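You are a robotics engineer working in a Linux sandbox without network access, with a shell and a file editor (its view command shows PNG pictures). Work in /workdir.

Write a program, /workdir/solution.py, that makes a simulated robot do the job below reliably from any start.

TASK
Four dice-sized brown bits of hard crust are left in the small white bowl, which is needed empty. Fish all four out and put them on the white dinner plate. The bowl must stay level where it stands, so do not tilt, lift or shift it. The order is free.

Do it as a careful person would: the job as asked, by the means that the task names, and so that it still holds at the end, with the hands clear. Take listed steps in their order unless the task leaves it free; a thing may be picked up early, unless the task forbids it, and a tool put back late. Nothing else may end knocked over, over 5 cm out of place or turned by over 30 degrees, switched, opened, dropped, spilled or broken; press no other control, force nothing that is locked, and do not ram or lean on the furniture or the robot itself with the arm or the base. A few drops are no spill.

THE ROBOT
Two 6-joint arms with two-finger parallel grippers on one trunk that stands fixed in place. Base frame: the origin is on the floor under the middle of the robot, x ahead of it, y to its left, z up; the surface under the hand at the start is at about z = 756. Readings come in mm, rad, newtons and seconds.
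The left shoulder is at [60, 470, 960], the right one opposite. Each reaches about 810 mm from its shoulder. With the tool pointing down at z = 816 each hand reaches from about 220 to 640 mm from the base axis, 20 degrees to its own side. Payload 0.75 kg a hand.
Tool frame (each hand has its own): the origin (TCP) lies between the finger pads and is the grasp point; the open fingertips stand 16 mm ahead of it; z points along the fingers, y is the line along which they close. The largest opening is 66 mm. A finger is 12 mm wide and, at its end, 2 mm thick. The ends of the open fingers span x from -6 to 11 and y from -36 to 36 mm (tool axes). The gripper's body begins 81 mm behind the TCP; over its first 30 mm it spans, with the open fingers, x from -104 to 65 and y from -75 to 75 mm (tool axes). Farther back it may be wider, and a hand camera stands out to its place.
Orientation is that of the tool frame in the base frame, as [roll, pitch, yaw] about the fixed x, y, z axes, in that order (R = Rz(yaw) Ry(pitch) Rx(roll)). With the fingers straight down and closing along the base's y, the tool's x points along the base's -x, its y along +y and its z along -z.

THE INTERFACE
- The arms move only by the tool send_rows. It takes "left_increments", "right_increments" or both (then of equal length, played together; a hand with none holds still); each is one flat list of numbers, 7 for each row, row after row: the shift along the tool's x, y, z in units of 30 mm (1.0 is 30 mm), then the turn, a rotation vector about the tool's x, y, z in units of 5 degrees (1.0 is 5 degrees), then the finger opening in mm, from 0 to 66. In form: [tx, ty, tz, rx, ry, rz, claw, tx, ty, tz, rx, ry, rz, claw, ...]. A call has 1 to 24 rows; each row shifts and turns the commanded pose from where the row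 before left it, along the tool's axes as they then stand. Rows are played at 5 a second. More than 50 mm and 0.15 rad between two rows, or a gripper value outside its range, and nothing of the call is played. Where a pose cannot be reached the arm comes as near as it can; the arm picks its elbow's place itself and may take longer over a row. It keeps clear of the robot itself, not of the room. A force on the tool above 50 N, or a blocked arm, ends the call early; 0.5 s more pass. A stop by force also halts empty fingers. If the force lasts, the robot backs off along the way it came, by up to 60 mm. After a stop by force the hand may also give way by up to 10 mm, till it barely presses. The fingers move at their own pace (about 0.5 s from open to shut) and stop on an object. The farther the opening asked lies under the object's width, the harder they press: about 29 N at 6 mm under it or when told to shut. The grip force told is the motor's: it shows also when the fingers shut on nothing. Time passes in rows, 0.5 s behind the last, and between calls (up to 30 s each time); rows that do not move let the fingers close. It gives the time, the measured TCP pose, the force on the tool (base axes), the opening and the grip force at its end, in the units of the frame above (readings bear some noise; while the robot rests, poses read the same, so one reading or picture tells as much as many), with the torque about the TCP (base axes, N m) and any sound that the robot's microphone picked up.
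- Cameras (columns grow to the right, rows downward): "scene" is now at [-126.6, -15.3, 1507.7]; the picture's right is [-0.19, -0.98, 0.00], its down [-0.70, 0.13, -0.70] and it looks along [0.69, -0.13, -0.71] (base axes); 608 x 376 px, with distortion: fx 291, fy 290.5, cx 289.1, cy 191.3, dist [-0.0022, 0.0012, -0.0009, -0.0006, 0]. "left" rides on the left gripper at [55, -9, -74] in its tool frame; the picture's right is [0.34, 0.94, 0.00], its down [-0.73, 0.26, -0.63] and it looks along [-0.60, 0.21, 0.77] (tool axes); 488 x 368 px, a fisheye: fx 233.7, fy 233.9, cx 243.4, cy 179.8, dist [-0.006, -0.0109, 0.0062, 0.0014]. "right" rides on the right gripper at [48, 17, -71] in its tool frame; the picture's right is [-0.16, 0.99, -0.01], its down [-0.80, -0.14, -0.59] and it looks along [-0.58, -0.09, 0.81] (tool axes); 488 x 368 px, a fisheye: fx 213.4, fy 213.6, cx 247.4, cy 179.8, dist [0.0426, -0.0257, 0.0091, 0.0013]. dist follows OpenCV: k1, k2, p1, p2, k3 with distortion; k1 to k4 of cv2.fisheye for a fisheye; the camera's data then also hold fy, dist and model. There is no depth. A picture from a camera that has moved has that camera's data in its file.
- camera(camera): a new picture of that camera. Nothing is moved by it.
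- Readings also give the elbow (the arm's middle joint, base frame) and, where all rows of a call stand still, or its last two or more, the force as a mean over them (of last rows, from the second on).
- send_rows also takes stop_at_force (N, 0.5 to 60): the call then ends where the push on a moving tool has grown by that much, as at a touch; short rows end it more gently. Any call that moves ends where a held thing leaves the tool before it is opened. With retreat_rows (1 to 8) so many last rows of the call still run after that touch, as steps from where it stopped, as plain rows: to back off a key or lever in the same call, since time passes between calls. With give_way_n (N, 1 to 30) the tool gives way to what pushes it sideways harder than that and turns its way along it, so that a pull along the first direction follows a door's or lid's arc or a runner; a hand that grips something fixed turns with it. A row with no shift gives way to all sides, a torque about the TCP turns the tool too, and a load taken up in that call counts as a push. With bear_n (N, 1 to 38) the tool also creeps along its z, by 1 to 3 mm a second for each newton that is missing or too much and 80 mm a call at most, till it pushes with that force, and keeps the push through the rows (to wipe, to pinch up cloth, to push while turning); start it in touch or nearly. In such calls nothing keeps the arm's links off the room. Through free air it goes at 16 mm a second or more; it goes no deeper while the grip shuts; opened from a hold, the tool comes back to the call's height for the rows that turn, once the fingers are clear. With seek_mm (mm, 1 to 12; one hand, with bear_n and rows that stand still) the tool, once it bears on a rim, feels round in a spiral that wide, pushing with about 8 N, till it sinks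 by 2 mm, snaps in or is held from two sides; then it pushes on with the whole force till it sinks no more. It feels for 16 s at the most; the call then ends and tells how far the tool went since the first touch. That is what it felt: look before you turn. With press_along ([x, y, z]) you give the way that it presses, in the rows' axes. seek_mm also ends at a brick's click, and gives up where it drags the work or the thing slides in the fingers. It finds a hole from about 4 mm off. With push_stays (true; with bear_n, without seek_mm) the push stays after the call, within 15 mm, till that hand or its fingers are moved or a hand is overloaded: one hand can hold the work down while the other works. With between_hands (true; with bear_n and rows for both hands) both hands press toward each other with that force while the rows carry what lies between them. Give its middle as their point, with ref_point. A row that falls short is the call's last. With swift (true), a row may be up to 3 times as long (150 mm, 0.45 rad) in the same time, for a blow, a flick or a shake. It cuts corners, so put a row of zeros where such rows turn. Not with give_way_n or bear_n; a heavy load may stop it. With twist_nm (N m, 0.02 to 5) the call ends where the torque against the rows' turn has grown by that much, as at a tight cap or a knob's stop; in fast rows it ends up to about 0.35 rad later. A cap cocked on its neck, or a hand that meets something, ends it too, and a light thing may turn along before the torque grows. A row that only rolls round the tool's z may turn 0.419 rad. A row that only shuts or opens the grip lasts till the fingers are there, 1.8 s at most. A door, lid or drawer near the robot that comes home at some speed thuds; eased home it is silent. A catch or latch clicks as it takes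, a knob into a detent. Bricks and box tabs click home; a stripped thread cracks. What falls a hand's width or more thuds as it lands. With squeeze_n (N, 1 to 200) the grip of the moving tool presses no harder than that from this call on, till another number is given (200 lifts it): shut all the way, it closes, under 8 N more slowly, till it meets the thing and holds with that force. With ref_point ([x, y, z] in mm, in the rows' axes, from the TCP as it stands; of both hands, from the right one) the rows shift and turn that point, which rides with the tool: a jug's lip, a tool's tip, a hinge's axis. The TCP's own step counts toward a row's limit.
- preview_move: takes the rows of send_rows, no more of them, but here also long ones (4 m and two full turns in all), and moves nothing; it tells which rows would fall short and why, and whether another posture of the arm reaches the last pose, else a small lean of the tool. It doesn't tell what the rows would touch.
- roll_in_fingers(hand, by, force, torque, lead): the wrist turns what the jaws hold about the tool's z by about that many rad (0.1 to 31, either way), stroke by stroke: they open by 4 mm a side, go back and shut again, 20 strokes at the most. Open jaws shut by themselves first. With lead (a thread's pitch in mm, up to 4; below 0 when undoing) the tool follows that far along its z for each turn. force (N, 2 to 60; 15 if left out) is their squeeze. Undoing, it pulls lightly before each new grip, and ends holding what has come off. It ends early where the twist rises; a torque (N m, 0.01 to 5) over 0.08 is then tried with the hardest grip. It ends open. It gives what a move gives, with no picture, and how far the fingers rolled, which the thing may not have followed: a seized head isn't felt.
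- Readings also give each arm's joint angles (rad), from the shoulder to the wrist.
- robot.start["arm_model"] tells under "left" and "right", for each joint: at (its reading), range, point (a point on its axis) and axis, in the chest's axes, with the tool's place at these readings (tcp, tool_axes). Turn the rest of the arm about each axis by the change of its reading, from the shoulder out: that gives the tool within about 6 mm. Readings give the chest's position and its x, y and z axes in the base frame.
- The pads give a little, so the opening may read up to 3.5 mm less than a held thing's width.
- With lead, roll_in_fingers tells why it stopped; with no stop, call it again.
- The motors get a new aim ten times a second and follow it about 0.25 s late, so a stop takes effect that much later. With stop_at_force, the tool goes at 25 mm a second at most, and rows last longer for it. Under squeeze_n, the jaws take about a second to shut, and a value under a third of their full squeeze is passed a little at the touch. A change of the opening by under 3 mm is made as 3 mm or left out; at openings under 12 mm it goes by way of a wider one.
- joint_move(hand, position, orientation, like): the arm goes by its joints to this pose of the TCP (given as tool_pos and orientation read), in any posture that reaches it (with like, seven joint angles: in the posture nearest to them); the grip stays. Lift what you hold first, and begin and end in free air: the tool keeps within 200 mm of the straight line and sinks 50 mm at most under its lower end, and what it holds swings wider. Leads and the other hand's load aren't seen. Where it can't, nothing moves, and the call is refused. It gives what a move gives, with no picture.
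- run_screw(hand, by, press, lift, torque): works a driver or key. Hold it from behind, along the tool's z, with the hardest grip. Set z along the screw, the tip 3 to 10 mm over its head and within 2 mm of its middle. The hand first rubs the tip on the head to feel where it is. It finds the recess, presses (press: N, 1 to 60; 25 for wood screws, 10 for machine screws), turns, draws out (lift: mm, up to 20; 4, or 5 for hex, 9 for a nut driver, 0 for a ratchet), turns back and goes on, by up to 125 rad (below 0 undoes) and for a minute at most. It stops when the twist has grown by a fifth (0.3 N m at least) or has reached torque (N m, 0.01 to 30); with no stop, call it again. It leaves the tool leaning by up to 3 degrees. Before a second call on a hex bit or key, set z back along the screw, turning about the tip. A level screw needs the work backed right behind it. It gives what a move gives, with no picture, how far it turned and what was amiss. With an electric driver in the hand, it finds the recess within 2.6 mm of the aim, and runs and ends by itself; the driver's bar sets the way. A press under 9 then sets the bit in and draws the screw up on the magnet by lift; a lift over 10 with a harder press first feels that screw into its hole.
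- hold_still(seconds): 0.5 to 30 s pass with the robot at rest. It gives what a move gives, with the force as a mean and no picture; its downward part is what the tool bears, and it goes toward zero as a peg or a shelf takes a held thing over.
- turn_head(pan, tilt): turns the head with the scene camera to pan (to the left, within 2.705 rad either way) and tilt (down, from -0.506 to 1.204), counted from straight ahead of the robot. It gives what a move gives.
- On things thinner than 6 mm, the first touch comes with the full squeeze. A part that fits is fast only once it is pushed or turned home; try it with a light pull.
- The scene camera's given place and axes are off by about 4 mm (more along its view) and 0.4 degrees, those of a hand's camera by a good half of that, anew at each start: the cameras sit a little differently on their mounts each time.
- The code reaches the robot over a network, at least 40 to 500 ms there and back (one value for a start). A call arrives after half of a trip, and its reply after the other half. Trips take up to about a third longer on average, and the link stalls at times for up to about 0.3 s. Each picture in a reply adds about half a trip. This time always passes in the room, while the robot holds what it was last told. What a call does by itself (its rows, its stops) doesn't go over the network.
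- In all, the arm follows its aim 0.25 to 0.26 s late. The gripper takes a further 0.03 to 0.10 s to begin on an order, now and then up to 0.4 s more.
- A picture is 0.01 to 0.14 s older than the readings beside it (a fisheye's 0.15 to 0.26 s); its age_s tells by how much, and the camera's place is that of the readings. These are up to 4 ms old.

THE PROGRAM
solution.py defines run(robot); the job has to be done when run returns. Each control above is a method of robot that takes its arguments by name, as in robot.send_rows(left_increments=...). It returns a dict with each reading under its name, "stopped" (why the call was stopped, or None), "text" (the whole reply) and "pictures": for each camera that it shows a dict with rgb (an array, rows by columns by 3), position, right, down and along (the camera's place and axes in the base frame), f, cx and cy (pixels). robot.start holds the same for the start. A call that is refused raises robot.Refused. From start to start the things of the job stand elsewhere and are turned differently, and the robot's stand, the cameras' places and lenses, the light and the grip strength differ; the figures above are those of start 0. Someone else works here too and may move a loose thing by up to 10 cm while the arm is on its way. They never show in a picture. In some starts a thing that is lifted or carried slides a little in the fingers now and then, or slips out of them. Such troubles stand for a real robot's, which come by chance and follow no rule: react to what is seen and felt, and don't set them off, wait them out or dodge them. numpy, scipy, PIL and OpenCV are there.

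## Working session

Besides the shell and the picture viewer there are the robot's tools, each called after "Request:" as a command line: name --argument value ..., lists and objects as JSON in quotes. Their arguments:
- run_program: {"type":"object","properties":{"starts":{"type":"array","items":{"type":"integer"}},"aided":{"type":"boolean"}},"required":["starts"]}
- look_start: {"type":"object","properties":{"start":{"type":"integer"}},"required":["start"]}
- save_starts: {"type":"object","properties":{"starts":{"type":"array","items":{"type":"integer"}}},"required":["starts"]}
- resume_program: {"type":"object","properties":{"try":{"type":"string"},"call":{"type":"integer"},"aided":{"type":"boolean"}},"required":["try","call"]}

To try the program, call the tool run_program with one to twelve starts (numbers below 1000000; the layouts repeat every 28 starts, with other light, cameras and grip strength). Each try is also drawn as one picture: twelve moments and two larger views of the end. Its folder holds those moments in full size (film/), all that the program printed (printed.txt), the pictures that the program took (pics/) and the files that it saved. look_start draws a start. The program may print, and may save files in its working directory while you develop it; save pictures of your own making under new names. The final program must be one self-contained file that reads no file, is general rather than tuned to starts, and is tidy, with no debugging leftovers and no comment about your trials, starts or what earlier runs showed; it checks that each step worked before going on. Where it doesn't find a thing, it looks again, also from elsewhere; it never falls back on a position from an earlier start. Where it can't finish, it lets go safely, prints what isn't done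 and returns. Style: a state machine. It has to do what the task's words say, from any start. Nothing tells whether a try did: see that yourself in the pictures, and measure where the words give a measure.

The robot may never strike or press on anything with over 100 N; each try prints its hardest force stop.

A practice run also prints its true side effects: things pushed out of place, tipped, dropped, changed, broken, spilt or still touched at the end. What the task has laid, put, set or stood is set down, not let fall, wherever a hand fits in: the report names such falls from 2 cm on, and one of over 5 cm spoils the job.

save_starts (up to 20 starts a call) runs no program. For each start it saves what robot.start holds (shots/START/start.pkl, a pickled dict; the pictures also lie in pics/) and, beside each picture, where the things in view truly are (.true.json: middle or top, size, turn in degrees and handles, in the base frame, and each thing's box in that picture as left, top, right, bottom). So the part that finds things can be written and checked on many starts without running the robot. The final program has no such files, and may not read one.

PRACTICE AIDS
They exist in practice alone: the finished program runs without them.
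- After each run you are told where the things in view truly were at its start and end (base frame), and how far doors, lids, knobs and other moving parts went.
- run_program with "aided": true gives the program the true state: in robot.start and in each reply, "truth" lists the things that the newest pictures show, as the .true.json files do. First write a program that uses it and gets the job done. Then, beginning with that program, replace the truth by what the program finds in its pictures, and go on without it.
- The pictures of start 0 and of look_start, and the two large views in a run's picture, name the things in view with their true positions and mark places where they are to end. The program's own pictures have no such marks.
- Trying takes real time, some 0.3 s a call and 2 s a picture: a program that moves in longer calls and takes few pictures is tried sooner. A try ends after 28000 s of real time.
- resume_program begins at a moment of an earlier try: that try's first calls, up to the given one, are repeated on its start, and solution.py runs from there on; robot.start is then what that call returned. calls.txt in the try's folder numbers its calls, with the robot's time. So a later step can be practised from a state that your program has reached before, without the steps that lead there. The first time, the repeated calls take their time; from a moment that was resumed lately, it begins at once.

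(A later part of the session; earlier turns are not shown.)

```bash
cd /workdir && cat src/e_plan.py src/f_job.py
```

```text
# ---------------------------------------------------------------- planning

def shortfall(value, wanted, scale):
    return (np.maximum(wanted - value, 0) / scale) ** 2


class Clutter:
    """Bulky things beyond the bowl that stay dark in all pictures. They are taken to be tall."""
    HALF, STEP = 480.0, 6.0

    def __init__(self, views, bowl, plate, table):
        self.centre, self.top = (bowl.xy + plate.xy) / 2, table + TALL
        xy, eye = grid(self.centre, self.HALF, self.STEP), views[0].position[:2]
        light = np.max([sample(view.light, view.project(at_height(xy, table)), 255) for view in views], axis=0)
        dark = light < 0.5 * np.percentile(light[length(xy - self.centre) < 250], 70)
        dark &= (length(xy - eye) > length(bowl.xy - eye) + 20) & ~bowl.holds(xy) & ~plate.holds(xy)
        bulky = np.pad(ndimage.binary_opening(dark, round_kernel(5))[1:-1, 1:-1], 1, constant_values=True)
        self.distance = ndimage.distance_transform_edt(~bulky) * self.STEP

    def clearance(self, points):
        beside = sample(self.distance, (points[..., :2] - self.centre + self.HALF) / self.STEP)
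        return np.where(points[..., 2] > self.top, np.inf, beside).min(-1)


@dataclass
class Grasp:
    """A way to take a bit: the pose with a fingertip on the floor, and the opening to come down with."""
    bit: Bit
    pose: Pose
    opening: float
    cost: float


class Planner:
    """Chooses poses in which the whole hand keeps clear of the dishes and the clutter."""

    def __init__(self, arm, bowl, plate, clutter):
        self.arm, self.bowl, self.plate, self.clutter = arm, bowl, plate, clutter

    def room(self, poses, opening):
        fingers, palm = poses.place(finger_edges(opening)), poses.place(palm_edges())
        gaps = [palm[..., 2].min(-1) - self.plate.rim]
        for dish in (self.bowl, self.plate):
            gaps += [dish.clearance(fingers, dish.holds(poses.xy)[..., None]),
                     dish.clearance(palm, dish.holds(palm[..., :2]))]
        return np.min(gaps, axis=0)

    def headroom(self, poses):
        return self.clutter.clearance(poses.place(palm_edges()[::2]))

    def pose_cost(self, poses, headings, opening):
        model = self.arm.model
        room = self.room(poses, opening)
        roll = wrap(headings - model.outward(poses.xy))
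        cost = (shortfall(room, 8, 2.0) + shortfall(self.headroom(poses), 80, 16)
                + 0.25 * np.abs(roll - model.roll(self.arm.pose)))
        possible = (room > 1) & (np.abs(roll) < MOST_ROLL) & (model.overreach(poses) < 1)
        return np.where(possible, cost, np.inf)

    def grasp(self, bit, others, floor, stay=False):
        """The best way to take the bit, or None; stay asks for one near the hand's present turn."""
        leans = disc(np.zeros(2), 0.52, 0.06)
        leans = leans[np.abs(leans[:, 1]) < 0.31]
        lean_cost = (leans[:, 0] / 0.28) ** 2 + (leans[:, 1] / 0.15) ** 2
        near = np.concatenate([other.points[::7] for other in others] + [[bit.xy + 99]])
        best = None
        for heading in self.arm.pose.heading + np.radians(np.arange(-15, 16, 5) if stay else np.arange(0, 360, 10)):
            frame = unit(heading + np.array([0, np.pi / 2]))
            middle, size = bit.span(frame)
            askew = abs(wrap(2 * (heading - bit.direction))) / 2
            hold_cost = min((askew / 0.28) ** 2, 1.5 + ((np.pi / 2 - askew) / 0.28) ** 2)
            axes = pointing_down(heading, leans @ frame)
            for spare, shift in [(spare, shift) for spare in (16, 11, 8) for shift in (0, -0.18, 0.18)]:
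                xy, opening = (middle + [shift * size[0], 0]) @ frame, size[1] + spare
                gap = np.max(np.abs((near - xy) @ frame.T) - [8, opening / 2 + 4], axis=1).min()
                cost = lean_cost + hold_cost + shortfall(spare, 16, 5) + shortfall(gap, 4, 2) + 3 * abs(shift)
                worth = cost < (best.cost if best else np.inf)
                if worth.any():
                    dip = (fingertips(opening) @ axes[worth, 2].T).min(0)
                    poses = Pose(at_height(np.tile(xy, (len(dip), 1)), floor - dip), axes[worth])
                    cost = cost[worth] + self.pose_cost(poses, heading, opening)
                    cost[self.arm.model.overreach(poses.at(self.bowl.rim + 25)) > 8] = np.inf
                    if cost.min() < (best.cost if best else np.inf):
                        best = Grasp(bit, poses[np.argmin(cost)], opening, cost.min())
        return best

    def route(self, goal, lowest):
        """The poses to pass on the way to the goal: round the clutter if that will do, else over it."""
        model, start = self.arm.model, self.arm.pose
        wanted = min(self.headroom(start), self.headroom(goal), 65) - 8
        across = unit(bearing(goal.xy - start.xy) + np.pi / 2)
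        for z in np.linspace(lowest, self.clutter.top, 7):
            first, last = (model.within_reach(pose.at(max(z, pose.z))) for pose in (start, goal))
            detours = [[model.within_reach(Pose((first.tip + last.tip) / 2 + at_height(side * across, 0), last.axes))]
                       for side in (0, 35, -35, 70, -70)]
            for detour in [[]] + detours:
                way = [first, *detour, last]
                if all(self.headroom(model.line(*leg, np.linspace(0, 1, 24))).min() > wanted for leg in zip(way, way[1:])):
                    return way[int(z < start.z + 8):-1] + [last] * int(z > goal.z + 8) + [goal]
        raise Interrupted("no clear way")

    def best_grasp(self, bits, floor):
        grasps = [self.grasp(bit, [other for other in bits if other is not bit], floor) for bit in bits]
        return min(filter(None, grasps), key=lambda grasp: grasp.cost, default=None)

    def placing(self, taken):
        """A pose on the flat of the plate, away from the places that are taken; or None."""
        model, plate = self.arm.model, self.plate
        headings = self.arm.pose.heading + np.radians(np.arange(0, 360, 10))
        best, least = None, np.inf
        for xy in disc(plate.xy, 0.34 * plate.radius, 6.0):
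            lean = model.upright(xy, plate.floor + 25, 0.0).lean
            poses = Pose(np.tile(at_height(xy, plate.floor), (len(headings), 1)), pointing_down(headings, lean))
            cost = (self.pose_cost(poses, headings, self.arm.opening) + (length(lean) / 0.3) ** 2
                    + ((length(xy - plate.xy) - 24) / 12) ** 2
                    + sum(shortfall(length(xy - other), 36, 4) for other in taken))
            if cost.min() < least:
                best, least = poses[np.argmin(cost)], cost.min()
        return best


# ---------------------------------------------------------------- the state machine

class State(Enum):
    LOCATE = auto()
    SURVEY = auto()
    CHECK_BOWL = auto()
    APPROACH = auto()
    ALIGN = auto()
    GRASP = auto()
    CARRY = auto()
    SET_DOWN = auto()
    CHECK_PLATE = auto()
    SEARCH = auto()
    RECOVER = auto()
    GIVE_UP = auto()
    WITHDRAW = auto()
    DONE = auto()


class Job:
    """Each state is the method of that name; it checks its own outcome and returns the next state."""
    MOST_VISITS = 24

    def __init__(self, robot):
        self.robot = robot
        self.arms = [Arm(robot, side) for side in ("left", "right")]
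        self.bowl = Dish(None, BOWL_RADIUS, TABLE + BOWL_SHAPE * BOWL_RADIUS, TABLE + CHINA, 0.8)
        self.plate = Dish(None, PLATE_RADIUS, TABLE + PLATE_HEIGHT, TABLE + CHINA, 0.0)
        self.scenes = [View(robot.start["pictures"]["scene"])]
        self.planner = self.plan = None
        self.doubt = 6.0
        self.in_bowl, self.on_plate = None, []
        self.visits = Counter()

    def run(self):
        state = State.LOCATE
        while state is not State.DONE:
            self.visits[state] += 1
            if self.visits[state] > self.MOST_VISITS:
                state = State.GIVE_UP
            try:
                state = getattr(self, state.name.lower())()
            except Interrupted as trouble:
                print(f"{state.name} was interrupted: {trouble}")
                state = {State.GIVE_UP: State.WITHDRAW, State.WITHDRAW: State.DONE}.get(state, State.RECOVER)

    # ------------------------------------------------------------ helpers

    @property
    def table(self):
        return self.bowl.floor - CHINA

    @property
    def low(self):
        """The height at which the fingertips pass just over the bowl."""
        return self.bowl.rim + 22

    @property
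    def high(self):
        """The height from which the hand camera takes in a whole dish."""
        return self.table + 165

    def scene(self):
        self.scenes.append(View(self.robot.camera(camera="scene")["pictures"]["scene"]))
        return self.scenes[-1]

    def sight_dishes(self, view):
        """Finds both dishes in a picture of the scene camera."""
        centres = disc(np.zeros(2), 1300, 7.0)
        reach = np.min([length(centres - arm.model.shoulder[:2]) for arm in self.arms], axis=0)
        centres = centres[(reach < 780) & (centres[:, 0] > 150) & view.shows(view.project(at_height(centres, TABLE)))]
        bowl = find_dish(view, self.bowl, centres, 0.14)
        plate = bowl and find_dish(view, self.plate, centres[length(centres - bowl.xy) > 140], 0.12)
        if plate:
            self.bowl.xy, self.plate.xy = bowl.xy, plate.xy
        return bool(plate)

    def track(self, dish, view, spread=0.0):
        """Finds a dish again in a picture of the hand camera, also where it was moved."""
        found = find_dish(view, dish, disc(dish.xy, 130, 6.0), spread)
        if found:
            dish.xy, dish.radius = found.xy, found.radius
        return bool(found)

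    def bits_in(self, dish, view):
        return find_bits(view, dish.xy, 0.92 * dish.radius, dish.floor)

    def park(self, arm):
        side = np.sign(arm.model.shoulder[1])
        arm.rise(TABLE + TALL + 20)
        arm.move(arm.model.upright(arm.model.shoulder[:2] + [230, -120 * side], TABLE + TALL + 25, -0.4 * side))

    def travel(self, goal, lowest, speed=150.0):
        *ways, goal = self.planner.route(goal, lowest)
        for way in ways:
            self.arm.move(way, speed)
        self.arm.move(goal, speed, rest=1)

    def above(self, dish, z):
        heading = self.arm.pose.heading
        return self.arm.model.upright(dish.xy - 15 * unit(heading), z, heading)

    def feel_floor(self, pose):
        """Comes down to a pose that should rest on a floor; gives how much higher it does, or None."""
        self.arm.move(pose.at(pose.z + self.doubt + 2), 35, free=False)
        return self.arm.pose.z - pose.z if self.arm.creep_down(pose.z - 14) else None

    def calibrate(self, shots):
        """Finds the hand's tilt and the rim's height at which two shots from different heights agree."""
        for _ in range(4):
            views = [self.arm.develop(shot) for shot in shots]
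            far, near = (find_dish(view, self.bowl, disc(self.bowl.xy, 50, 5.0), 0.2) for view in views)
            if not (far and near):
                return False
            over_far, over_near = (view.position[2] - self.bowl.rim for view in views)
            lower = (near.radius - far.radius) / (far.radius / over_far - near.radius / over_near)
            self.arm.tilt += self.arm.tilt_axes(near.xy) @ (far.xy - near.xy) / (over_far - over_near)
            self.bowl.xy, self.bowl.radius = near.xy, near.radius * (1 + lower / over_near)
            self.bowl.rim -= lower
        self.bowl.floor = self.plate.floor = self.bowl.rim - BOWL_SHAPE * self.bowl.radius + CHINA
        self.plate.rim = self.table + PLATE_HEIGHT
        return length(self.arm.tilt) < 0.25 and abs(self.table - TABLE) < 35

    # ------------------------------------------------------------ states

    def locate(self):
        if self.sight_dishes(self.scene()):
            return State.SURVEY
        for arm in self.arms:
            self.park(arm)
        pan, tilt = self.robot.start["head pan, tilt"]
        for direction in (pan, 0.0, 0.8, -0.8):
            self.robot.turn_head(pan=direction, tilt=tilt)
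            if self.sight_dishes(self.scene()):
                return State.SURVEY
        return State.GIVE_UP

    def survey(self):
        arm, idle = sorted(self.arms, key=lambda arm: length(arm.model.shoulder[:2] - self.plate.xy))
        self.arm, top = arm, TABLE + TALL + 10
        self.park(idle)
        self.scene()
        arm.grip(0)
        arm.rise(top)
        arm.move(arm.model.upright(self.bowl.xy, top, arm.model.outward(self.bowl.xy)), rest=1)
        self.scene()
        far = arm.shoot()
        if not self.track(self.bowl, arm.develop(far), 0.2):
            return State.LOCATE
        arm.grip(WIDE_OPEN)
        arm.move(Pose(self.above(self.bowl, self.low + 20).tip, arm.pose.axes), rest=1)
        self.scene()
        if not self.calibrate([far, arm.shoot()]):
            return State.LOCATE
        self.planner = Planner(arm, self.bowl, self.plate, Clutter(self.scenes, self.bowl, self.plate, self.table))
        return State.CHECK_BOWL

    def check_bowl(self):
        self.arm.claw = WIDE_OPEN
        self.travel(self.above(self.bowl, self.high), self.low)
        view = self.arm.look()
        if not self.track(self.bowl, view):
            return State.LOCATE
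        self.in_bowl = self.bits_in(self.bowl, view)
        if not self.in_bowl:
            return State.CHECK_PLATE
        self.plan = self.planner.best_grasp(self.in_bowl, self.bowl.floor)
        return State.APPROACH if self.plan else State.GIVE_UP

    def approach(self):
        self.travel(self.arm.model.within_reach(self.plan.pose.at(self.low)), self.arm.pose.z - 30)
        view = self.arm.look()
        if not self.track(self.bowl, view):
            return State.CHECK_BOWL
        bits = sorted(self.bits_in(self.bowl, view), key=lambda bit: length(bit.xy - self.plan.bit.xy))
        if not bits or length(bits[0].xy - self.plan.bit.xy) > 16:
            return State.CHECK_BOWL
        plan = self.planner.grasp(bits[0], bits[1:], self.bowl.floor, stay=True)
        if not plan:
            return State.CHECK_BOWL
        self.plan = plan
        return State.ALIGN

    def align(self):
        arm, plan = self.arm, self.plan
        arm.grip(plan.opening)
        arm.move(plan.pose.at(self.low - 10), 50)
        arm.move(plan.pose.at(plan.pose.z + 26), 50, rest=1)
        bits = find_bits(arm.look(), plan.bit.xy, 34, self.bowl.floor)
        shift = min((bit.xy - plan.bit.xy for bit in bits), key=length, default=None)
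        if shift is None or length(shift) > 7:
            arm.rise(self.low, 60)
            return State.CHECK_BOWL
        plan.pose.tip[:2] += shift
        return State.GRASP

    def grasp(self):
        arm, pose = self.arm, self.plan.pose
        higher = self.feel_floor(pose)
        if higher is None:
            arm.rise(self.low, 60)
            return State.LOCATE
        touch = arm.pose.z
        arm.move(pose.at(touch + 7), 35)
        arm.move(pose.at(touch + 2.5), 35)
        arm.creep_down(touch + 0.5)
        arm.grip(0, SQUEEZE)
        self.hang = arm.pose.z - self.bowl.floor - higher
        arm.rise(self.low, 50)
        if not arm.holding:
            return State.CHECK_BOWL
        if self.doubt > 3:
            self.bowl.floor += higher
            self.plate.floor = self.bowl.floor + 2
            self.doubt = 3.0
        return State.CARRY

    def carry(self):
        arm, before = self.arm, self.plate.xy
        self.spot = self.planner.placing([before + place for place in self.on_plate])
        if self.spot is None:
            return State.GIVE_UP
        self.travel(arm.model.within_reach(self.spot.at(self.low)), self.low, 110)
        if not arm.holding:
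            return State.CHECK_PLATE
        if not self.track(self.plate, arm.look(), 0.1):
            return State.GIVE_UP
        if length(self.plate.xy - before) > 25:
            return State.CARRY
        self.spot.tip[:2] += self.plate.xy - before
        return State.SET_DOWN

    def set_down(self):
        arm, pose = self.arm, self.spot
        arm.move(pose.at(pose.z + 30), 60, rest=1)
        if has_moved(arm.look(), self.plate) or self.feel_floor(pose.at(pose.z + self.hang + 2)) is None:
            arm.rise(self.low, 60)
            return State.CARRY
        arm.grip(arm.opening + 11)
        arm.rise(self.low, 60)
        return State.CHECK_PLATE

    def check_plate(self):
        self.arm.claw = WIDE_OPEN
        self.travel(self.above(self.plate, self.high), self.low)
        view = self.arm.look()
        if not self.track(self.plate, view, 0.1):
            return State.LOCATE
        self.on_plate = [bit.xy - self.plate.xy for bit in self.bits_in(self.plate, view)]
        if self.in_bowl:
            return State.CHECK_BOWL
        return State.WITHDRAW if len(self.on_plate) >= BITS else State.SEARCH

    def search(self):
        return State.GIVE_UP

    def recover(self):
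        self.arm.rise(max(self.arm.pose.z + 40, self.low + 10), 60)
        if not self.planner:
            return State.LOCATE
        return State.CARRY if self.arm.holding else State.CHECK_BOWL

    def give_up(self):
        print(f"Not done: {len(self.on_plate)} of {BITS} bits are seen on the plate.")
        return State.WITHDRAW

    def withdraw(self):
        self.arm.rise(self.high)
        return State.DONE


def run(robot):
    Job(robot).run()
```

```bash
cd /workdir && cat dev.py lib.py ed.py brief.sh seg.sh show.py bowlmoves.py; ls runs* tries* 2>/dev/null
```

```text
# ---- development wrapper
import pickle, time, copy
np.set_printoptions(suppress=True,linewidth=250,precision=1)
class Spy:
    def __init__(s,robot): s.r=robot; s.start=robot.start; s.Refused=robot.Refused; s.last=robot.start; s.LOG=[]; s.J=[]; s.state='-'; s.f=open('trace.txt','w'); s.job=None
    def say(s,*a): print('%6.1f'%s.last['clock'],*a,file=s.f,flush=True)
    def __getattr__(s,n): return getattr(s.r,n)
    def send_rows(s,**k):
        s.last=s.r.send_rows(**k); r=s.last
        extra={k:v for k,v in r.items() if 'sound' in k or 'heard' in k or 'micro' in k}
        if r['stopped'] or extra: s.say('   !!',r['stopped'],extra)
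        return r
    def camera(s,camera):
        r=s.r.camera(camera=camera); j=s.job; a=j.arm
        s.LOG.append(dict(tag=s.state,cam=camera,h=a.side,pic=r['pictures'][camera],truth=r.get('truth'),r=s.last,tilt=a.tilt.copy(),shift=a.camera_shift.copy(),bowl=copy.deepcopy(vars(j.bowl)),plate=copy.deepcopy(vars(j.plate))))
        s.say('   pic',len(s.LOG)-1,camera); return r
def run(robot):
    spy=Spy(robot)
    def wrapm(cls,name,after):
        f=getattr(cls,name)
        def g(self,*a,**k):
            out=f(self,*a,**k); after(self,out,*a,**k); return out
        setattr(cls,name,g)
    def P(p): return f'{p.tip} h{np.degrees(p.heading):.0f} l{np.degrees(unit(p.heading+np.array([0,np.pi/2]))@p.lean)}'
    for st in State:
        if hasattr(Job,st.name.lower()):
            def mk(f,st):
                def g(self): spy.state=st.name; spy.say(st.name); return f(self)
                return g
            setattr(Job,st.name.lower(),mk(getattr(Job,st.name.lower()),st))
    wrapm(Arm,'move',lambda s,o,g,*a,**k: spy.say('   move',P(g),'err',s.pose.tip-g.tip,'F',spy.last[s.side+'_force'],'o',s.opening))
    def pl(s,o,aims,rest=0,**k):
        import sys
        n=sys._getframe(2).f_code.co_name
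        spy.J.append((s.side,n,s.aim.copy(),s.joints.copy(),len(aims),rest))
        T=spy.last.get('truth') or []; C=[t for t in T if 'crumb' in t['name']]; c=min(C,key=lambda t:length(s.reading.tip-t['centre']),default=None)
        if n!='follow' and (len(aims) or rest): spy.say('     ',n,s.reading.tip,spy.last[s.side+'_force'],c and (np.int32(c['centre']).tolist(),c['yaw'],c['tilt'],int(c['size'][0])),[t['centre'][:2] for t in T if t['name']=='small bowl'],'o',s.opening,spy.last[s.side+'_grip_force'])
    wrapm(Arm,'play',pl)
    wrapm(Job,'calibrate',lambda s,o,*a: spy.say('   calib',o,np.degrees(s.arm.tilt),s.arm.camera_shift,'%.2f'%s.arm.camera_match,s.bowl.xy,'R %.1f rim %.1f floor %.1f'%(s.bowl.radius,s.bowl.rim,s.bowl.floor)))
    wrapm(Job,'feel_floor',lambda s,o,*a,**k: spy.say('   felt',o and round(o,1)))
    wrapm(Planner,'grasp',lambda s,g,b,*a,**k: spy.say('   plan',b.xy,g and f'{P(g.pose)} o{g.opening:.0f} a{np.degrees(abs(wrap(2*(g.pose.heading-b.direction)))/2):.0f} room {s.room(g.pose,g.opening):.1f} head {s.headroom(g.pose):.0f} ${g.cost:.1f}'))
    G=globals(); fd,fb=find_dish,find_bits
    def fd2(v,d,*a,**k):
        o=fd(v,d,*a,**k); spy.say('   dish',o and f'{o.xy} R{o.radius:.1f} q{o.quality:.2f}'); return o
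    def fb2(*a,**k):
        o=fb(*a,**k); spy.say('   bits',*[f'{b.xy}:{len(b.points)//4}' for b in o]); return o
    G['find_dish'],G['find_bits']=fd2,fb2
    try:
        spy.job=Job(spy); spy.job.run()
        print(' '.join(f'{k.name[:7]}{v}' for k,v in spy.job.visits.items()))
    finally:
        pickle.dump(dict(start=robot.start,log=spy.LOG,J=spy.J),open('log.pkl','wb'))
import sys,pickle,glob,time
from sheet import sheet
from cam import dots,Cam
from tools_common import load,truth
exec(''.join(open(f).read() for f in sorted(glob.glob('/workdir/src/*.py'))))
np.set_printoptions(suppress=True,linewidth=200,precision=1)
def log(run): return pickle.load(open(f'/workdir/runs/{run}/log.pkl','rb'))
def tr(T,name): return [t for t in T if name in t['name']]
class FakeRobot:
    def __init__(s,st): s.start=st
def true_dishes(T):
    tb=tr(T,'small bowl')[0]; tp=tr(T,'dinner plate')[0]; z=tb['foot_top_z']
    return Dish(np.array(tb['centre'][:2]),tb['size'][0]/2,z[1],z[0]+4,.8),Dish(np.array(tp['centre'][:2]),tp['size'][0]/2,z[0]+24,z[0]+5,0)
def true_bit(t):
    g=grid([0,0],15,.5).reshape(-1,2); g=g[(abs(g[:,0])<t['size'][0]/2-1.2)&(abs(g[:,1])<t['size'][1]/2-1.2)]
    return Bit(g@unit(np.radians(t['yaw'])+np.array([0,np.pi/2]))+t['centre'][:2])
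def view_of(D,i):
    l=D['log'][i]
    if l['cam']=='scene': return View(l['pic'])
    a=Arm(FakeRobot(D['start']),l['h']); a.tilt=l['tilt']; a.camera_shift=l['shift']; p,_,o=a.read(l['r']); return a.develop(Shot(l['pic'],p,o))
def sub(f,a,b):
    f='/workdir/'+f; s=open(f).read(); assert s.count(a)==1,(f,s.count(a),a); open(f,'w').write(s.replace(a,b))
def between(f,a,b,new):
    f='/workdir/'+f; s=open(f).read(); assert s.count(a)==1,(f,a); i=s.index(a); j=s.index(b,i+1) if b else len(s); open(f,'w').write(s[:i]+new+s[j:])
#!/bin/bash
# compact trace: states and key events
sed 's/  */ /g; s/\[ /[/g; s/ \]/]/g' runs/$1/trace.txt | awk '
$2 ~ /^[A-Z_]+$/ {printf "%s%s", ($2=="CHECK_BOWL"||$2=="SEARCH"?"\n" $1 " ":" "), $2; next}
$2=="pic" {printf " p%s",$3; next}
$2=="dish" {printf " %s",$NF; next}
$2=="bits" {printf " n%d",gsub(/:/,":"); next}
$2=="felt" {printf " f%s",$3; next}
$2=="grip" {printf " o%s",$(NF-1); next}
$2=="!!"||$2=="calib" {$1=""; printf " <%s>",$0; next}
END{print ""}'
#!/bin/bash
awk -v a=$2 -v b=$3 '$1>=a && $1<=b' runs/$1/trace.txt | sed 's/  */ /g; s/\[ /[/g; s/ \]/]/g' | cut -c1-170
from lib import *
D=log(sys.argv[1]); L=D['log']; I=[int(a) for a in sys.argv[2:]]
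sheet([L[i]['pic']['rgb'] for i in I],min(len(I),3) if len(I)!=4 else 4,'/tmp/s.png',[f'{i} {L[i]["tag"]}' for i in I])
for i in I:
    if L[i]['truth']: print(i,[(np.int32(t['centre']).tolist(),t['yaw'],t['tilt']) for t in tr(L[i]['truth'],'crumb')+tr(L[i]['truth'],'small bowl')])
from lib import *
for run in sys.argv[1:]:
  last=None; out=[]
  for i,l in enumerate(log(run)['log']):
    b=tr(l['truth'],'small bowl')
    if b and (b[0]['centre'],b[0]['yaw'])!=last: last=(b[0]['centre'],b[0]['yaw']); out.append(f"p{i}{l['tag'][:5]}:{int(last[0][0])},{int(last[0][1])}")
  print(run,*out)
runs:
003_start0
004_start0
005_start0
006_start1
006_start2
007_start1
007_start10
007_start3
007_start4
008_start0
009_start1
009_start10
009_start2
```

```bash
cd /workdir && ./brief.sh 009_start10; ./brief.sh 009_start1; ./brief.sh 009_start2; python3 bowlmoves.py 009_start1 009_start2 009_start10 008_start0; ls runs/009_start10 runs/009_start10/film
```

```text
 LOCATE p0 q1.00 q0.92 SURVEY p1 o0.0 p2 p3 q1.00 o66.0 p4 p5 q1.00 q0.82 q1.00 q0.79 q1.00 q0.80 q1.00 q0.80 < calib True [-2.2 1.6] [0. 0. 0.] 0.80 [413.7 61.7] R 69.7 rim 821.0 floor 766.0>
16.1 CHECK_BOWL p6 q1.00 n4 APPROACH p7 q0.99 n4 ALIGN o27.9 p8 n1
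32.1 CHECK_BOWL p9 q1.00 n4 APPROACH p10 q0.96 n3 ALIGN o29.0 p11 n1 GRASP f4.2 o9.2 CARRY p12 q0.97 SET_DOWN p13 f-2.0 o20.2 CHECK_PLATE p14 q1.00 n1
75.0 CHECK_BOWL p15 q1.00 n3 APPROACH p16 q0.53 n2 ALIGN o31.0 p17 n3 GRASP f1.2 o7.9 < !! stopped in row 3 (left hand): the held thing left the tool; the commanded pose is now the measured one {}> RECOVER
102.4 CHECK_BOWL p18 q0.99 n3 APPROACH p19 q0.60 n3 ALIGN o29.9 p20 n3 GRASP f1.5 o0.0
126.1 CHECK_BOWL p21 q1.00 n3 APPROACH p22 q0.58 n2 ALIGN o29.9 p23 n3 GRASP f1.1 < !! stopped in row 1 (left hand): the force on the tool passed its limit at 50 N (the readings are from after the stop); the commanded pose is now the measured one {}> RECOVER
149.7 CHECK_BOWL p24 q1.00 n3 APPROACH p25 q0.58 n3 ALIGN o29.9 p26 n2 GRASP f1.6 o0.0
172.9 CHECK_BOWL p27 q1.00 n3 APPROACH p28 q0.53 n2 ALIGN o30.8 p29 n2 GRASP f0.8 o9.5 < !! stopped in row 4 (left hand): the held thing left the tool; the commanded pose is now the measured one {}> RECOVER
197.3 CHECK_BOWL p30 q1.00 n3 APPROACH p31 q0.67 n3 ALIGN o29.9 p32 n2 GRASP f1.5 o7.5 < !! stopped in row 3 (left hand): the held thing left the tool; the commanded pose is now the measured one {}> RECOVER
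220.2 CHECK_BOWL p33 q1.00 n3 APPROACH p34 q0.94 n2 ALIGN o38.1 p35 n1 GRASP f-2.0 o0.0
252.0 CHECK_BOWL p36 q1.00 n3 APPROACH p37 q0.98 n2 ALIGN o29.0 p38 n1 GRASP f-0.0 < !! stopped in row 1 (left hand): the held thing left the tool; the commanded pose is now the measured one {}> RECOVER
285.1 CHECK_BOWL p39 q1.00 n3 APPROACH p40 q0.98 n2 ALIGN o37.8 p41 n1 GRASP f-1.9 o15.4 < !! stopped in row 4 (left hand): the held thing left the tool; the commanded pose is now the measured one {}> RECOVER
323.8 CHECK_BOWL p42 q1.00 n3 APPROACH p43 q0.99 n2 ALIGN o36.1 p44 n1 GRASP f-2.0 o3.7 < !! stopped in row 3 (left hand): the held thing left the tool; the commanded pose is now the measured one {}> RECOVER
355.2 CHECK_BOWL p45 q1.00 n3 APPROACH p46 q0.81 n2 ALIGN o35.9 p47 n1 GRASP f1.1 o0.0
393.2 CHECK_BOWL p48 q1.00 n3 APPROACH p49 q0.72 n2 ALIGN o36.1 p50 n1 GRASP f2.0 o0.0
415.1 CHECK_BOWL p51 q1.00 n3 APPROACH p52 q0.71 n2 ALIGN o36.1 p53 n1 GRASP f1.8 o0.0
440.5 CHECK_BOWL p54 q1.00 n3 APPROACH p55 q0.95 n2 ALIGN o29.9 p56 n1 GRASP f0.2 o4.0 < !! stopped in row 4 (left hand): the held thing left the tool; the commanded pose is now the measured one {}> RECOVER
467.1 CHECK_BOWL p57 q1.00 n3 APPROACH p58 q0.82 n3 ALIGN o28.6 p59 n2 GRASP f-0.5 o0.0
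494.4 CHECK_BOWL p60 q1.00 n3 APPROACH p61 q0.96 n2 ALIGN o27.9 p62 n2 GRASP f-1.1 o4.2 < !! stopped in row 3 (left hand): the force on the tool passed its limit at 50 N (the readings are from after the stop); the commanded pose is now the measured one {}> RECOVER
521.7 CHECK_BOWL p63 q1.00 n3 APPROACH p64 q0.93 n3 ALIGN o29.5 p65 n1 GRASP f-0.8 o1.5 < !! stopped in row 3 (left hand): the held thing left the tool; the commanded pose is now the measured one {}> RECOVER
549.3 CHECK_BOWL p66 q0.99 n3 APPROACH p67 q0.92 n3 ALIGN o27.9 p68 n2 GRASP f-1.0 o0.0
577.0 CHECK_BOWL p69 q0.77 n3 APPROACH p70 q0.91 n3 ALIGN o27.9 p71 n2 GRASP f-1.2 o7.9 < !! stopped in row 5 (left hand): the held thing left the tool; the commanded pose is now the measured one {}> RECOVER
604.0 CHECK_BOWL p72 q0.99 n3 APPROACH RECOVER
611.7 CHECK_BOWL p73 q0.97 n3 APPROACH p74 q0.89 n3 ALIGN o27.9 p75 n1 GRASP f3.2 o0.0
633.7 CHECK_BOWL p76 q0.95 n3 APPROACH p77 q0.82 n3 ALIGN o22.0 p78 n2 GRASP f-3.1 o1.1 < !! stopped in row 3 (left hand): the held thing left the tool; the commanded pose is now the measured one {}> RECOVER GIVE_UP WITHDRAW
 LOCATE p0 q1.00 q0.97 SURVEY p1 o0.0 p2 p3 q1.00 o65.9 p4 p5 q1.00 q1.00 q1.00 q1.00 q1.00 q1.00 q1.00 q1.00 < calib True [1.4 6.2] [0. 3.8 -0.8] 0.99 [401.9 591.2] R 67.6 rim 813.5 floor 760.3>
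13.3 CHECK_BOWL p6 q1.00 n4 APPROACH p7 q0.57 n4 ALIGN o28.1 p8 n0
26.8 CHECK_BOWL p9 q1.00 n4 APPROACH p10 q0.95 n4 ALIGN o36.7 p11 n3 GRASP f4.0 o16.9 CARRY p12 q1.00 SET_DOWN p13 f1.2 o27.4 CHECK_PLATE p14 q1.00 n1
60.8 CHECK_BOWL p15 q1.00 n3 APPROACH p16 q0.48 n3 ALIGN o28.1 p17 n1 GRASP f3.4 o9.7 CARRY p18 q1.00 SET_DOWN p19 f0.6 o18.7 CHECK_PLATE p20 q1.00 n2
100.5 CHECK_BOWL p21 q0.86 n2 APPROACH p22 q0.99 n2 ALIGN o34.6 p23 n1 GRASP f-1.3 o15.8 CARRY p24 q1.00 SET_DOWN p25 f0.3 o26.6 CHECK_PLATE p26 q1.00 n3
143.6 CHECK_BOWL p27 q1.00 n1 APPROACH p28 q0.76 n1 ALIGN o33.5 p29 n1 GRASP f-0.3 < !! stopped in row 1 (left hand): the force on the tool passed its limit at 50 N (the readings are from after the stop); the commanded pose is now the measured one {}> RECOVER
167.7 CHECK_BOWL p30 q0.99 n1 APPROACH p31 q0.99 n1 ALIGN o28.1 p32 n3 GRASP f0.0 < !! stopped in row 1 (left hand): the force on the tool passed its limit at 51 N (the readings are from after the stop); the commanded pose is now the measured one {}> RECOVER CARRY p33 q1.00 SET_DOWN p34 f4.6 o17.6 CHECK_PLATE p35 q1.00 n4
202.2 CHECK_BOWL p36 q1.00 n0 CHECK_PLATE p37 q1.00 n4 WITHDRAW
 LOCATE p0 q1.00 q1.00 SURVEY p1 o0.0 p2 p3 q1.00 o66.1 p4 p5 q1.00 q0.91 q1.00 q0.90 q1.00 q0.90 q1.00 q0.90 < calib True [0.5 2.3] [0.2 -1.9 -0.2] 0.92 [319.9 -124.7] R 67.9 rim 814.6 floor 761.2>
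18.8 CHECK_BOWL p6 q0.99 n4 APPROACH p7 q0.98 n4 ALIGN o29.1 p8 n2 GRASP f5.0 o9.8 CARRY p9 q1.00 SET_DOWN p10 f-0.9 o20.7 CHECK_PLATE p11 q1.00 n1
65.2 CHECK_BOWL p12 q0.99 n3 APPROACH p13 q0.73 n2 ALIGN o30.8 p14 n1 GRASP f0.1 o9.8 CARRY p15 q1.00 SET_DOWN p16 f-0.1 o18.8 CHECK_PLATE p17 q1.00 n2
110.3 CHECK_BOWL p18 q0.96 n2 APPROACH p19 q0.63 n2 ALIGN o37.8 p20 n1 GRASP f-0.5 o18.2 CARRY p21 q1.00 SET_DOWN p22 f-1.1 o26.6 CHECK_PLATE p23 q1.00 n3
160.1 CHECK_BOWL p24 q1.00 n1 APPROACH p25 q0.73 n1 ALIGN o33.9 p26 n1 GRASP f-2.0 o17.9 CARRY p27 q0.99 SET_DOWN p28 f-2.6 o29.1 CHECK_PLATE p29 q1.00 n4
209.5 CHECK_BOWL p30 q0.97 n0 CHECK_PLATE p31 q1.00 n4 WITHDRAW
009_start1 p0LOCAT:404,589 p12CARRY:403,590 p18CARRY:404,590 p24CARRY:404,594 p30CHECK:423,593 p33CARRY:424,595
009_start2 p0LOCAT:320,-124 p9CARRY:319,-125 p15CARRY:322,-123 p21CARRY:324,-132 p27CARRY:324,-133
009_start10 p0LOCAT:414,58 p18CHECK:412,57 p24CHECK:409,58 p27CHECK:410,59 p30CHECK:408,59 p36CHECK:408,58 p39CHECK:413,62 p42CHECK:414,60 p45CHECK:409,58 p48CHECK:410,58 p54CHECK:410,59 p57CHECK:416,56 p60CHECK:437,62 p63CHECK:445,63 p66CHECK:453,62 p69CHECK:475,63 p72CHECK:477,61 p76CHECK:484,57
008_start0 p0LOCAT:323,13 p9CARRY:323,14 p20CARRY:325,11 p26CARRY:325,10 p32CHECK:323,11 p35CARRY:324,15
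runs/009_start10:
calls.txt
film
film.png
log.pkl
pics
printed.txt
solution.py
trace.txt

runs/009_start10/film:
00_0s.png
01_16s.png
02_42s.png
03_78s.png
04_115s.png
05_160s.png
06_199s.png
07_280s.png
08_393s.png
09_514s.png
10_571s.png
11_665s.png
```

View /workdir/start0/pics/000_scene.png

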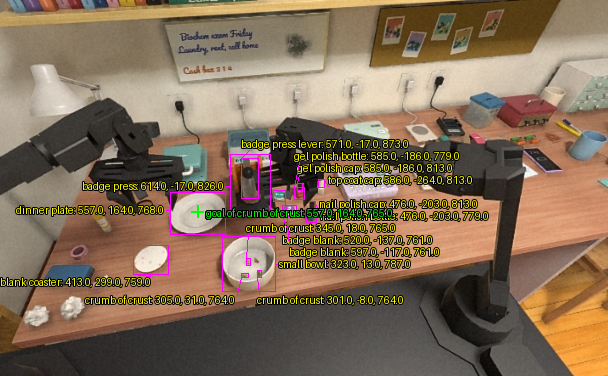

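```bash
cd /workdir && ./seg.sh 009_start10 75 150; python3 show.py 009_start10 16 17 20 23
```

```text
 75.0 move [633.1 159.2 930.2] h-28 l[-22.9 0.2] err [-0.9 1. -14.1] F [6.3, -3.3, 0.9] o 66.0
 75.0 pic 14 left
 75.0 dish [646.6 146.6] R93.6 q1.00
 75.0 bits [621.5 166.3]:141
 75.0 CHECK_BOWL
 77.9 move [403.2 71.6 930.2] h-28 l[0. 0.] err [-2.1 1.2 0.2] F [18.4, -20.9, 1.4] o 66.0
 77.9 pic 15 left
 77.9 dish [413.5 61.3] R69.7 q1.00
 77.9 bits [385.8 35.9]:167 [449.8 58.4]:98 [380.8 78.5]:169
 77.9 plan [385.8 35.9] [385.6 36.7 774.3] h62 l[20.6 -6.9] o38 a82 room 7.4 head 73 $4.7
 77.9 plan [449.8 58.4] [450. 58. 772.7] h162 l[17.2 3.4] o32 a78 room 7.5 head 72 $4.4
 77.9 plan [380.8 78.5] [380.8 78.3 774.5] h-68 l[17.2 10.3] o29 a2 room 6.7 head 68 $3.7
 77.9 APPROACH
 81.7 move [372.6 8. 925.5] h-69 l[0.4 6.3] err [2.3 0.2 6.4] F [-12.4, 17.3, -2.8] o 66.0
 83.5 move [380.8 78.3 920.6] h-68 l[14.4 9.5] err [-0.9 0.7 1.2] F [2.2, -3.7, -5.7] o 66.0
 85.1 move [380.8 78.3 843.] h-68 l[17.2 10.3] err [2.1 -1.1 1.] F [2.9, -2.1, 4.2] o 66.0
 85.1 pic 16 left
 85.1 dish [413.8 60.6] R69.7 q0.53
 85.1 bits [387.9 37.]:168 [383.3 80.4]:181
 85.1 plan [383.3 80.4] [383.4 80.1 774.7] h-73 l[17.2 10.3] o31 a3 room 6.9 head 74 $3.1
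 85.1 ALIGN
 86.5 grip [382.9 77.3 843.5] [3.1, -3.0, 5.7] ([383, 74, 773], -67.0, 0, 19) [[414.0, 58.0]] o 31.0 0.1
 87.5 move [383.4 80.1 833.] h-73 l[17.2 10.3] err [0.8 0.1 1.] F [-15.0, 17.9, 1.0] o 31.0
 89.2 move [383.4 80.1 800.7] h-73 l[17.2 10.3] err [1.2 -0.6 -0.9] F [-4.0, 5.0, 3.3] o 31.0
 89.2 pic 17 left
 89.2 bits [358.2 76.1]:56 [384. 81.2]:188 [359.9 96.]:133
 89.2 GRASP
 90.6 move [384.2 80.9 779.7] h-73 l[17.2 10.3] err [0.4 -0.7 1.] F [0.6, 1.2, 4.7] o 31.0
 91.5 creep_down [384.5 79.9 778.3] [2.8, -3.3, 5.0] ([383, 74, 773], -67.0, 0, 19) [[414.0, 58.0]] o 31.0 0.2
 92.3 creep_down [384.2 79.6 776.2] [1.2, -0.2, 4.0] ([383, 74, 773], -67.0, 0, 19) [[414.0, 58.0]] o 31.0 0.1
 93.2 creep_down [384.4 79.7 776.] [5.0, -6.6, 7.8] ([383, 74, 773], -67.0, 0, 19) [[414.0, 58.0]] o 30.8 0.1
 94.0 creep_down [384.5 79.5 775.9] [3.8, -4.5, 10.1] ([383, 74, 773], -67.0, 0, 19) [[414.0, 57.0]] o 30.6 0.1
 94.0 felt 1.2
 95.0 move [384.2 80.9 782.9] h-73 l[17.2 10.3] err [0. 0.1 -1.] F [20.5, -24.6, -7.3] o 31.0
 95.8 move [384.2 80.9 778.4] h-73 l[17.2 10.3] err [-0.1 -0.8 0.1] F [-8.9, 10.9, 4.2] o 31.0
 96.7 creep_down [384.4 79.8 776.3] [-7.3, 9.0, 5.1] ([383, 74, 773], -67.0, 0, 19) [[414.0, 58.0]] o 31.0 0.0
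 99.2 grip [384.9 79.4 777.6] [2.5, -0.7, 12.1] ([383, 74, 773], -70.0, 2, 19) [[412.0, 57.0]] o 7.9 2.3
 100.7 !! stopped in row 3 (left hand): the held thing left the tool; the commanded pose is now the measured one {}
 100.7 RECOVER
 102.4 move [386.3 79. 853.] h-73 l[17.3 10.6] err [-1.2 -0.4 4.3] F [0.9, -0.6, -8.8] o 0.0
 102.4 CHECK_BOWL
 104.4 move [409.4 75. 930.2] h-73 l[0. 0.] err [-0.1 -1.3 0.6] F [19.5, -22.8, 3.2] o 66.0
 104.4 pic 18 left
 104.4 dish [412.6 63.3] R69.7 q0.99
 104.4 bits [385.7 38.2]:159 [449.5 61.9]:101 [380.2 82.9]:169
 104.4 plan [385.7 38.2] [385.3 38.7 775.2] h67 l[17.2 -10.3] o37 a85 room 7.9 head 73 $5.0
 104.4 plan [449.5 61.9] [449.5 61.5 773.8] h157 l[17.2 6.9] o32 a84 room 8.0 head 75 $4.1
 104.4 plan [380.2 82.9] [380.4 83. 775.2] h-73 l[13.8 13.8] o30 a4 room 6.8 head 75 $3.8
 104.4 APPROACH
 107.6 move [380.4 83. 900.8] h-73 l[13.8 13.8] err [1.5 0.5 1.5] F [-20.3, 21.6, -3.5] o 66.0
 109.0 move [380.4 83. 843.] h-73 l[13.8 13.8] err [1.9 -1.1 0.6] F [2.0, -3.0, 6.4] o 66.0
 109.0 pic 19 left
 109.0 dish [411.6 59.4] R69.7 q0.60
 109.0 bits [385.6 36.7]:175 [355.2 70.7]:55 [380.3 82.3]:178
 109.0 plan [380.3 82.3] [381.4 78.8 774.6] h-73 l[17.2 10.3] o30 a3 room 7.3 head 75 $3.4
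 109.0 ALIGN
 110.5 grip [381. 83.6 840.] [-19.0, 21.8, -0.3] ([380, 75, 773], -74.0, 0, 19) [[412.0, 57.0]] o 29.9 0.1
 111.5 move [381.4 78.8 833.] h-73 l[17.2 10.3] err [0.2 0.4 0.6] F [-19.2, 22.7, -0.6] o 29.9
 113.1 move [381.4 78.8 800.6] h-73 l[17.2 10.3] err [1.7 -0.4 0.7] F [2.0, -3.8, 4.8] o 29.9
 113.1 pic 20 left
 113.1 bits [356.4 75.3]:73 [381.4 82.2]:186 [358.2 96.3]:164
 113.1 GRASP
 114.8 move [382.5 78.8 779.6] h-73 l[17.2 10.3] err [1.3 -0.5 0.1] F [0.6, -2.0, 5.7] o 29.9
 115.6 creep_down [382.7 79. 776.2] [-10.9, 11.0, 5.9] ([380, 75, 773], -74.0, 0, 19) [[412.0, 57.0]] o 29.9 0.0
 116.4 creep_down [382.9 78.9 776.1] [-4.4, 5.4, 6.9] ([380, 75, 773], -74.0, 0, 19) [[412.0, 57.0]] o 29.7 0.0
 117.3 creep_down [382.9 78.9 776.1] [-9.1, 11.4, 7.1] ([380, 75, 773], -74.0, 0, 19) [[412.0, 57.0]] o 29.7 0.0
 117.3 felt 1.5
 118.3 move [382.5 78.8 783.1] h-73 l[17.2 10.3] err [-0. 1.3 -2.6] F [10.6, -10.6, -7.6] o 29.9
 119.1 move [382.5 78.8 778.6] h-73 l[17.2 10.3] err [1.4 -1.5 0.9] F [21.7, -26.6, -6.5] o 29.9
 120.0 creep_down [383.5 77.3 778.] [22.5, -25.3, -6.0] ([380, 75, 773], -74.0, 0, 19) [[412.0, 57.0]] o 29.9 0.1
 120.8 creep_down [383.7 77. 777.7] [20.6, -24.6, -5.2] ([380, 75, 773], -74.0, 0, 19) [[412.0, 57.0]] o 29.9 0.0
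 121.6 creep_down [383.9 76.4 777.6] [19.6, -22.3, -4.9] ([380, 75, 773], -74.0, 0, 19) [[412.0, 57.0]] o 29.9 0.0
 124.0 grip [384.2 76.3 780.2] [4.8, -5.0, -3.2] ([380, 75, 773], -74.0, 0, 19) [[412.0, 57.0]] o 0.0 16.8
 126.1 move [384.2 76.3 843.] h-73 l[16.7 9.7] err [-0.8 -0.1 -0.1] F [0.9, -0.3, -7.9] o 0.0
 126.1 CHECK_BOWL
 128.1 move [407.2 73.7 930.2] h-73 l[0. 0.] err [-0.8 1.6 -0.1] F [18.7, -22.7, 4.8] o 66.0
 128.1 pic 21 left
 128.1 dish [413.1 62.9] R69.7 q1.00
 128.1 bits [386.1 37.8]:158 [450. 61.5]:100 [380.7 82.7]:164
 128.1 plan [386.1 37.8] [385.8 38.2 775.2] h67 l[17.2 -10.3] o37 a86 room 7.9 head 72 $5.0
 128.1 plan [450. 61.5] [450. 61.2 773.8] h157 l[17.2 6.9] o33 a84 room 7.8 head 75 $4.1
 128.1 plan [380.7 82.7] [380.9 82.5 775.2] h-73 l[13.8 13.8] o29 a4 room 7.0 head 74 $3.7
 128.1 APPROACH
 131.3 move [380.9 82.5 900.1] h-73 l[13.8 13.8] err [0.4 -0.6 -0.4] F [-20.2, 22.2, -5.0] o 66.0
 132.8 move [380.9 82.5 843.] h-73 l[13.8 13.8] err [0.7 -0.3 1.2] F [2.4, -2.9, 4.9] o 66.0
 132.8 pic 22 left
 132.8 dish [411.9 59.] R69.7 q0.58
 132.8 bits [386.1 36.3]:175 [380.6 82.]:175
 132.8 plan [380.6 82.] [381.7 78.5 774.6] h-73 l[17.2 10.3] o30 a5 room 7.4 head 75 $3.4
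 132.8 ALIGN
 134.2 grip [381.5 82.4 843.6] [3.5, -2.9, 4.3] ([380, 75, 773], -74.0, 0, 19) [[412.0, 57.0]] o 29.9 0.0
 135.2 move [381.7 78.5 833.] h-73 l[17.2 10.3] err [0.1 0.3 0.5] F [-19.5, 23.4, -0.6] o 29.9
 136.8 move [381.7 78.5 800.6] h-73 l[17.2 10.3] err [0.6 -0.8 1.] F [2.0, -3.7, 5.3] o 29.9
 136.8 pic 23 left
 136.8 bits [356.1 75.]:48 [381.6 82.4]:182 [358.2 96.5]:152
 136.8 GRASP
 138.5 move [382.7 79. 779.6] h-73 l[17.2 10.3] err [0.7 -0.1 1.2] F [-0.5, 0.3, 4.2] o 29.9
 139.3 creep_down [383.4 78.7 778.2] [1.4, -1.5, 3.5] ([380, 75, 773], -74.0, 0, 19) [[412.0, 57.0]] o 29.9 0.1
 140.2 creep_down [383.4 78.8 776.1] [1.0, -1.1, 4.8] ([380, 75, 773], -74.0, 0, 19) [[412.0, 57.0]] o 29.9 0.1
 141.0 creep_down [383.8 78.7 775.6] [0.4, 0.0, 8.4] ([380, 75, 773], -74.0, 0, 19) [[412.0, 57.0]] o 29.7 0.0
 141.8 creep_down [383.8 78.8 775.7] [16.4, -19.8, 11.5] ([380, 75, 773], -74.0, 0, 19) [[412.0, 57.0]] o 29.5 0.0
 141.8 felt 1.1
 142.8 move [382.7 79. 782.7] h-73 l[17.2 10.3] err [0.1 0.5 -1.9] F [16.6, -21.4, -7.3] o 29.9
 143.7 move [382.7 79. 778.2] h-73 l[17.2 10.3] err [0.6 -0.4 1.6] F [22.0, -25.8, -6.0] o 29.9
 144.5 creep_down [383.8 78.5 778.9] [20.3, -25.8, -4.7] ([380, 75, 773], -74.0, 0, 19) [[412.0, 57.0]] o 29.9 0.1
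 145.3 creep_down [384. 78.2 778.7] [15.9, -18.1, -5.1] ([380, 75, 773], -74.0, 0, 19) [[412.0, 57.0]] o 29.9 0.1
 147.6 !! stopped in row 1 (left hand): the force on the tool passed its limit at 50 N (the readings are from after the stop); the commanded pose is now the measured one 
 147.6 RECOVER
 149.7 move [383.6 77.3 853.] h-73 l[16.1 10.1] err [-1.5 0.4 2.1] F [-0.4, -0.8, -7.5] o 0.0
 149.7 CHECK_BOWL
16 [([452, 55, 774], 72.0, 0), ([623, 159, 776], -21.0, 0), ([387, 32, 774], -13.0, 0), ([383, 74, 773], -67.0, 0), ([414, 58, 795], 88.0, 0)]
17 [([452, 55, 774], 72.0, 0), ([623, 159, 776], -21.0, 0), ([387, 32, 774], -13.0, 0), ([383, 74, 773], -67.0, 0), ([414, 58, 795], 88.0, 0)]
20 [([450, 55, 774], 72.0, 0), ([623, 159, 776], -21.0, 0), ([385, 31, 774], -12.0, 0), ([380, 75, 773], -74.0, 0), ([412, 57, 795], 89.0, 0)]
23 [([450, 55, 774], 73.0, 0), ([623, 159, 776], -21.0, 0), ([385, 31, 774], -12.0, 0), ([380, 75, 773], -74.0, 0), ([412, 57, 795], 89.0, 0)]
```

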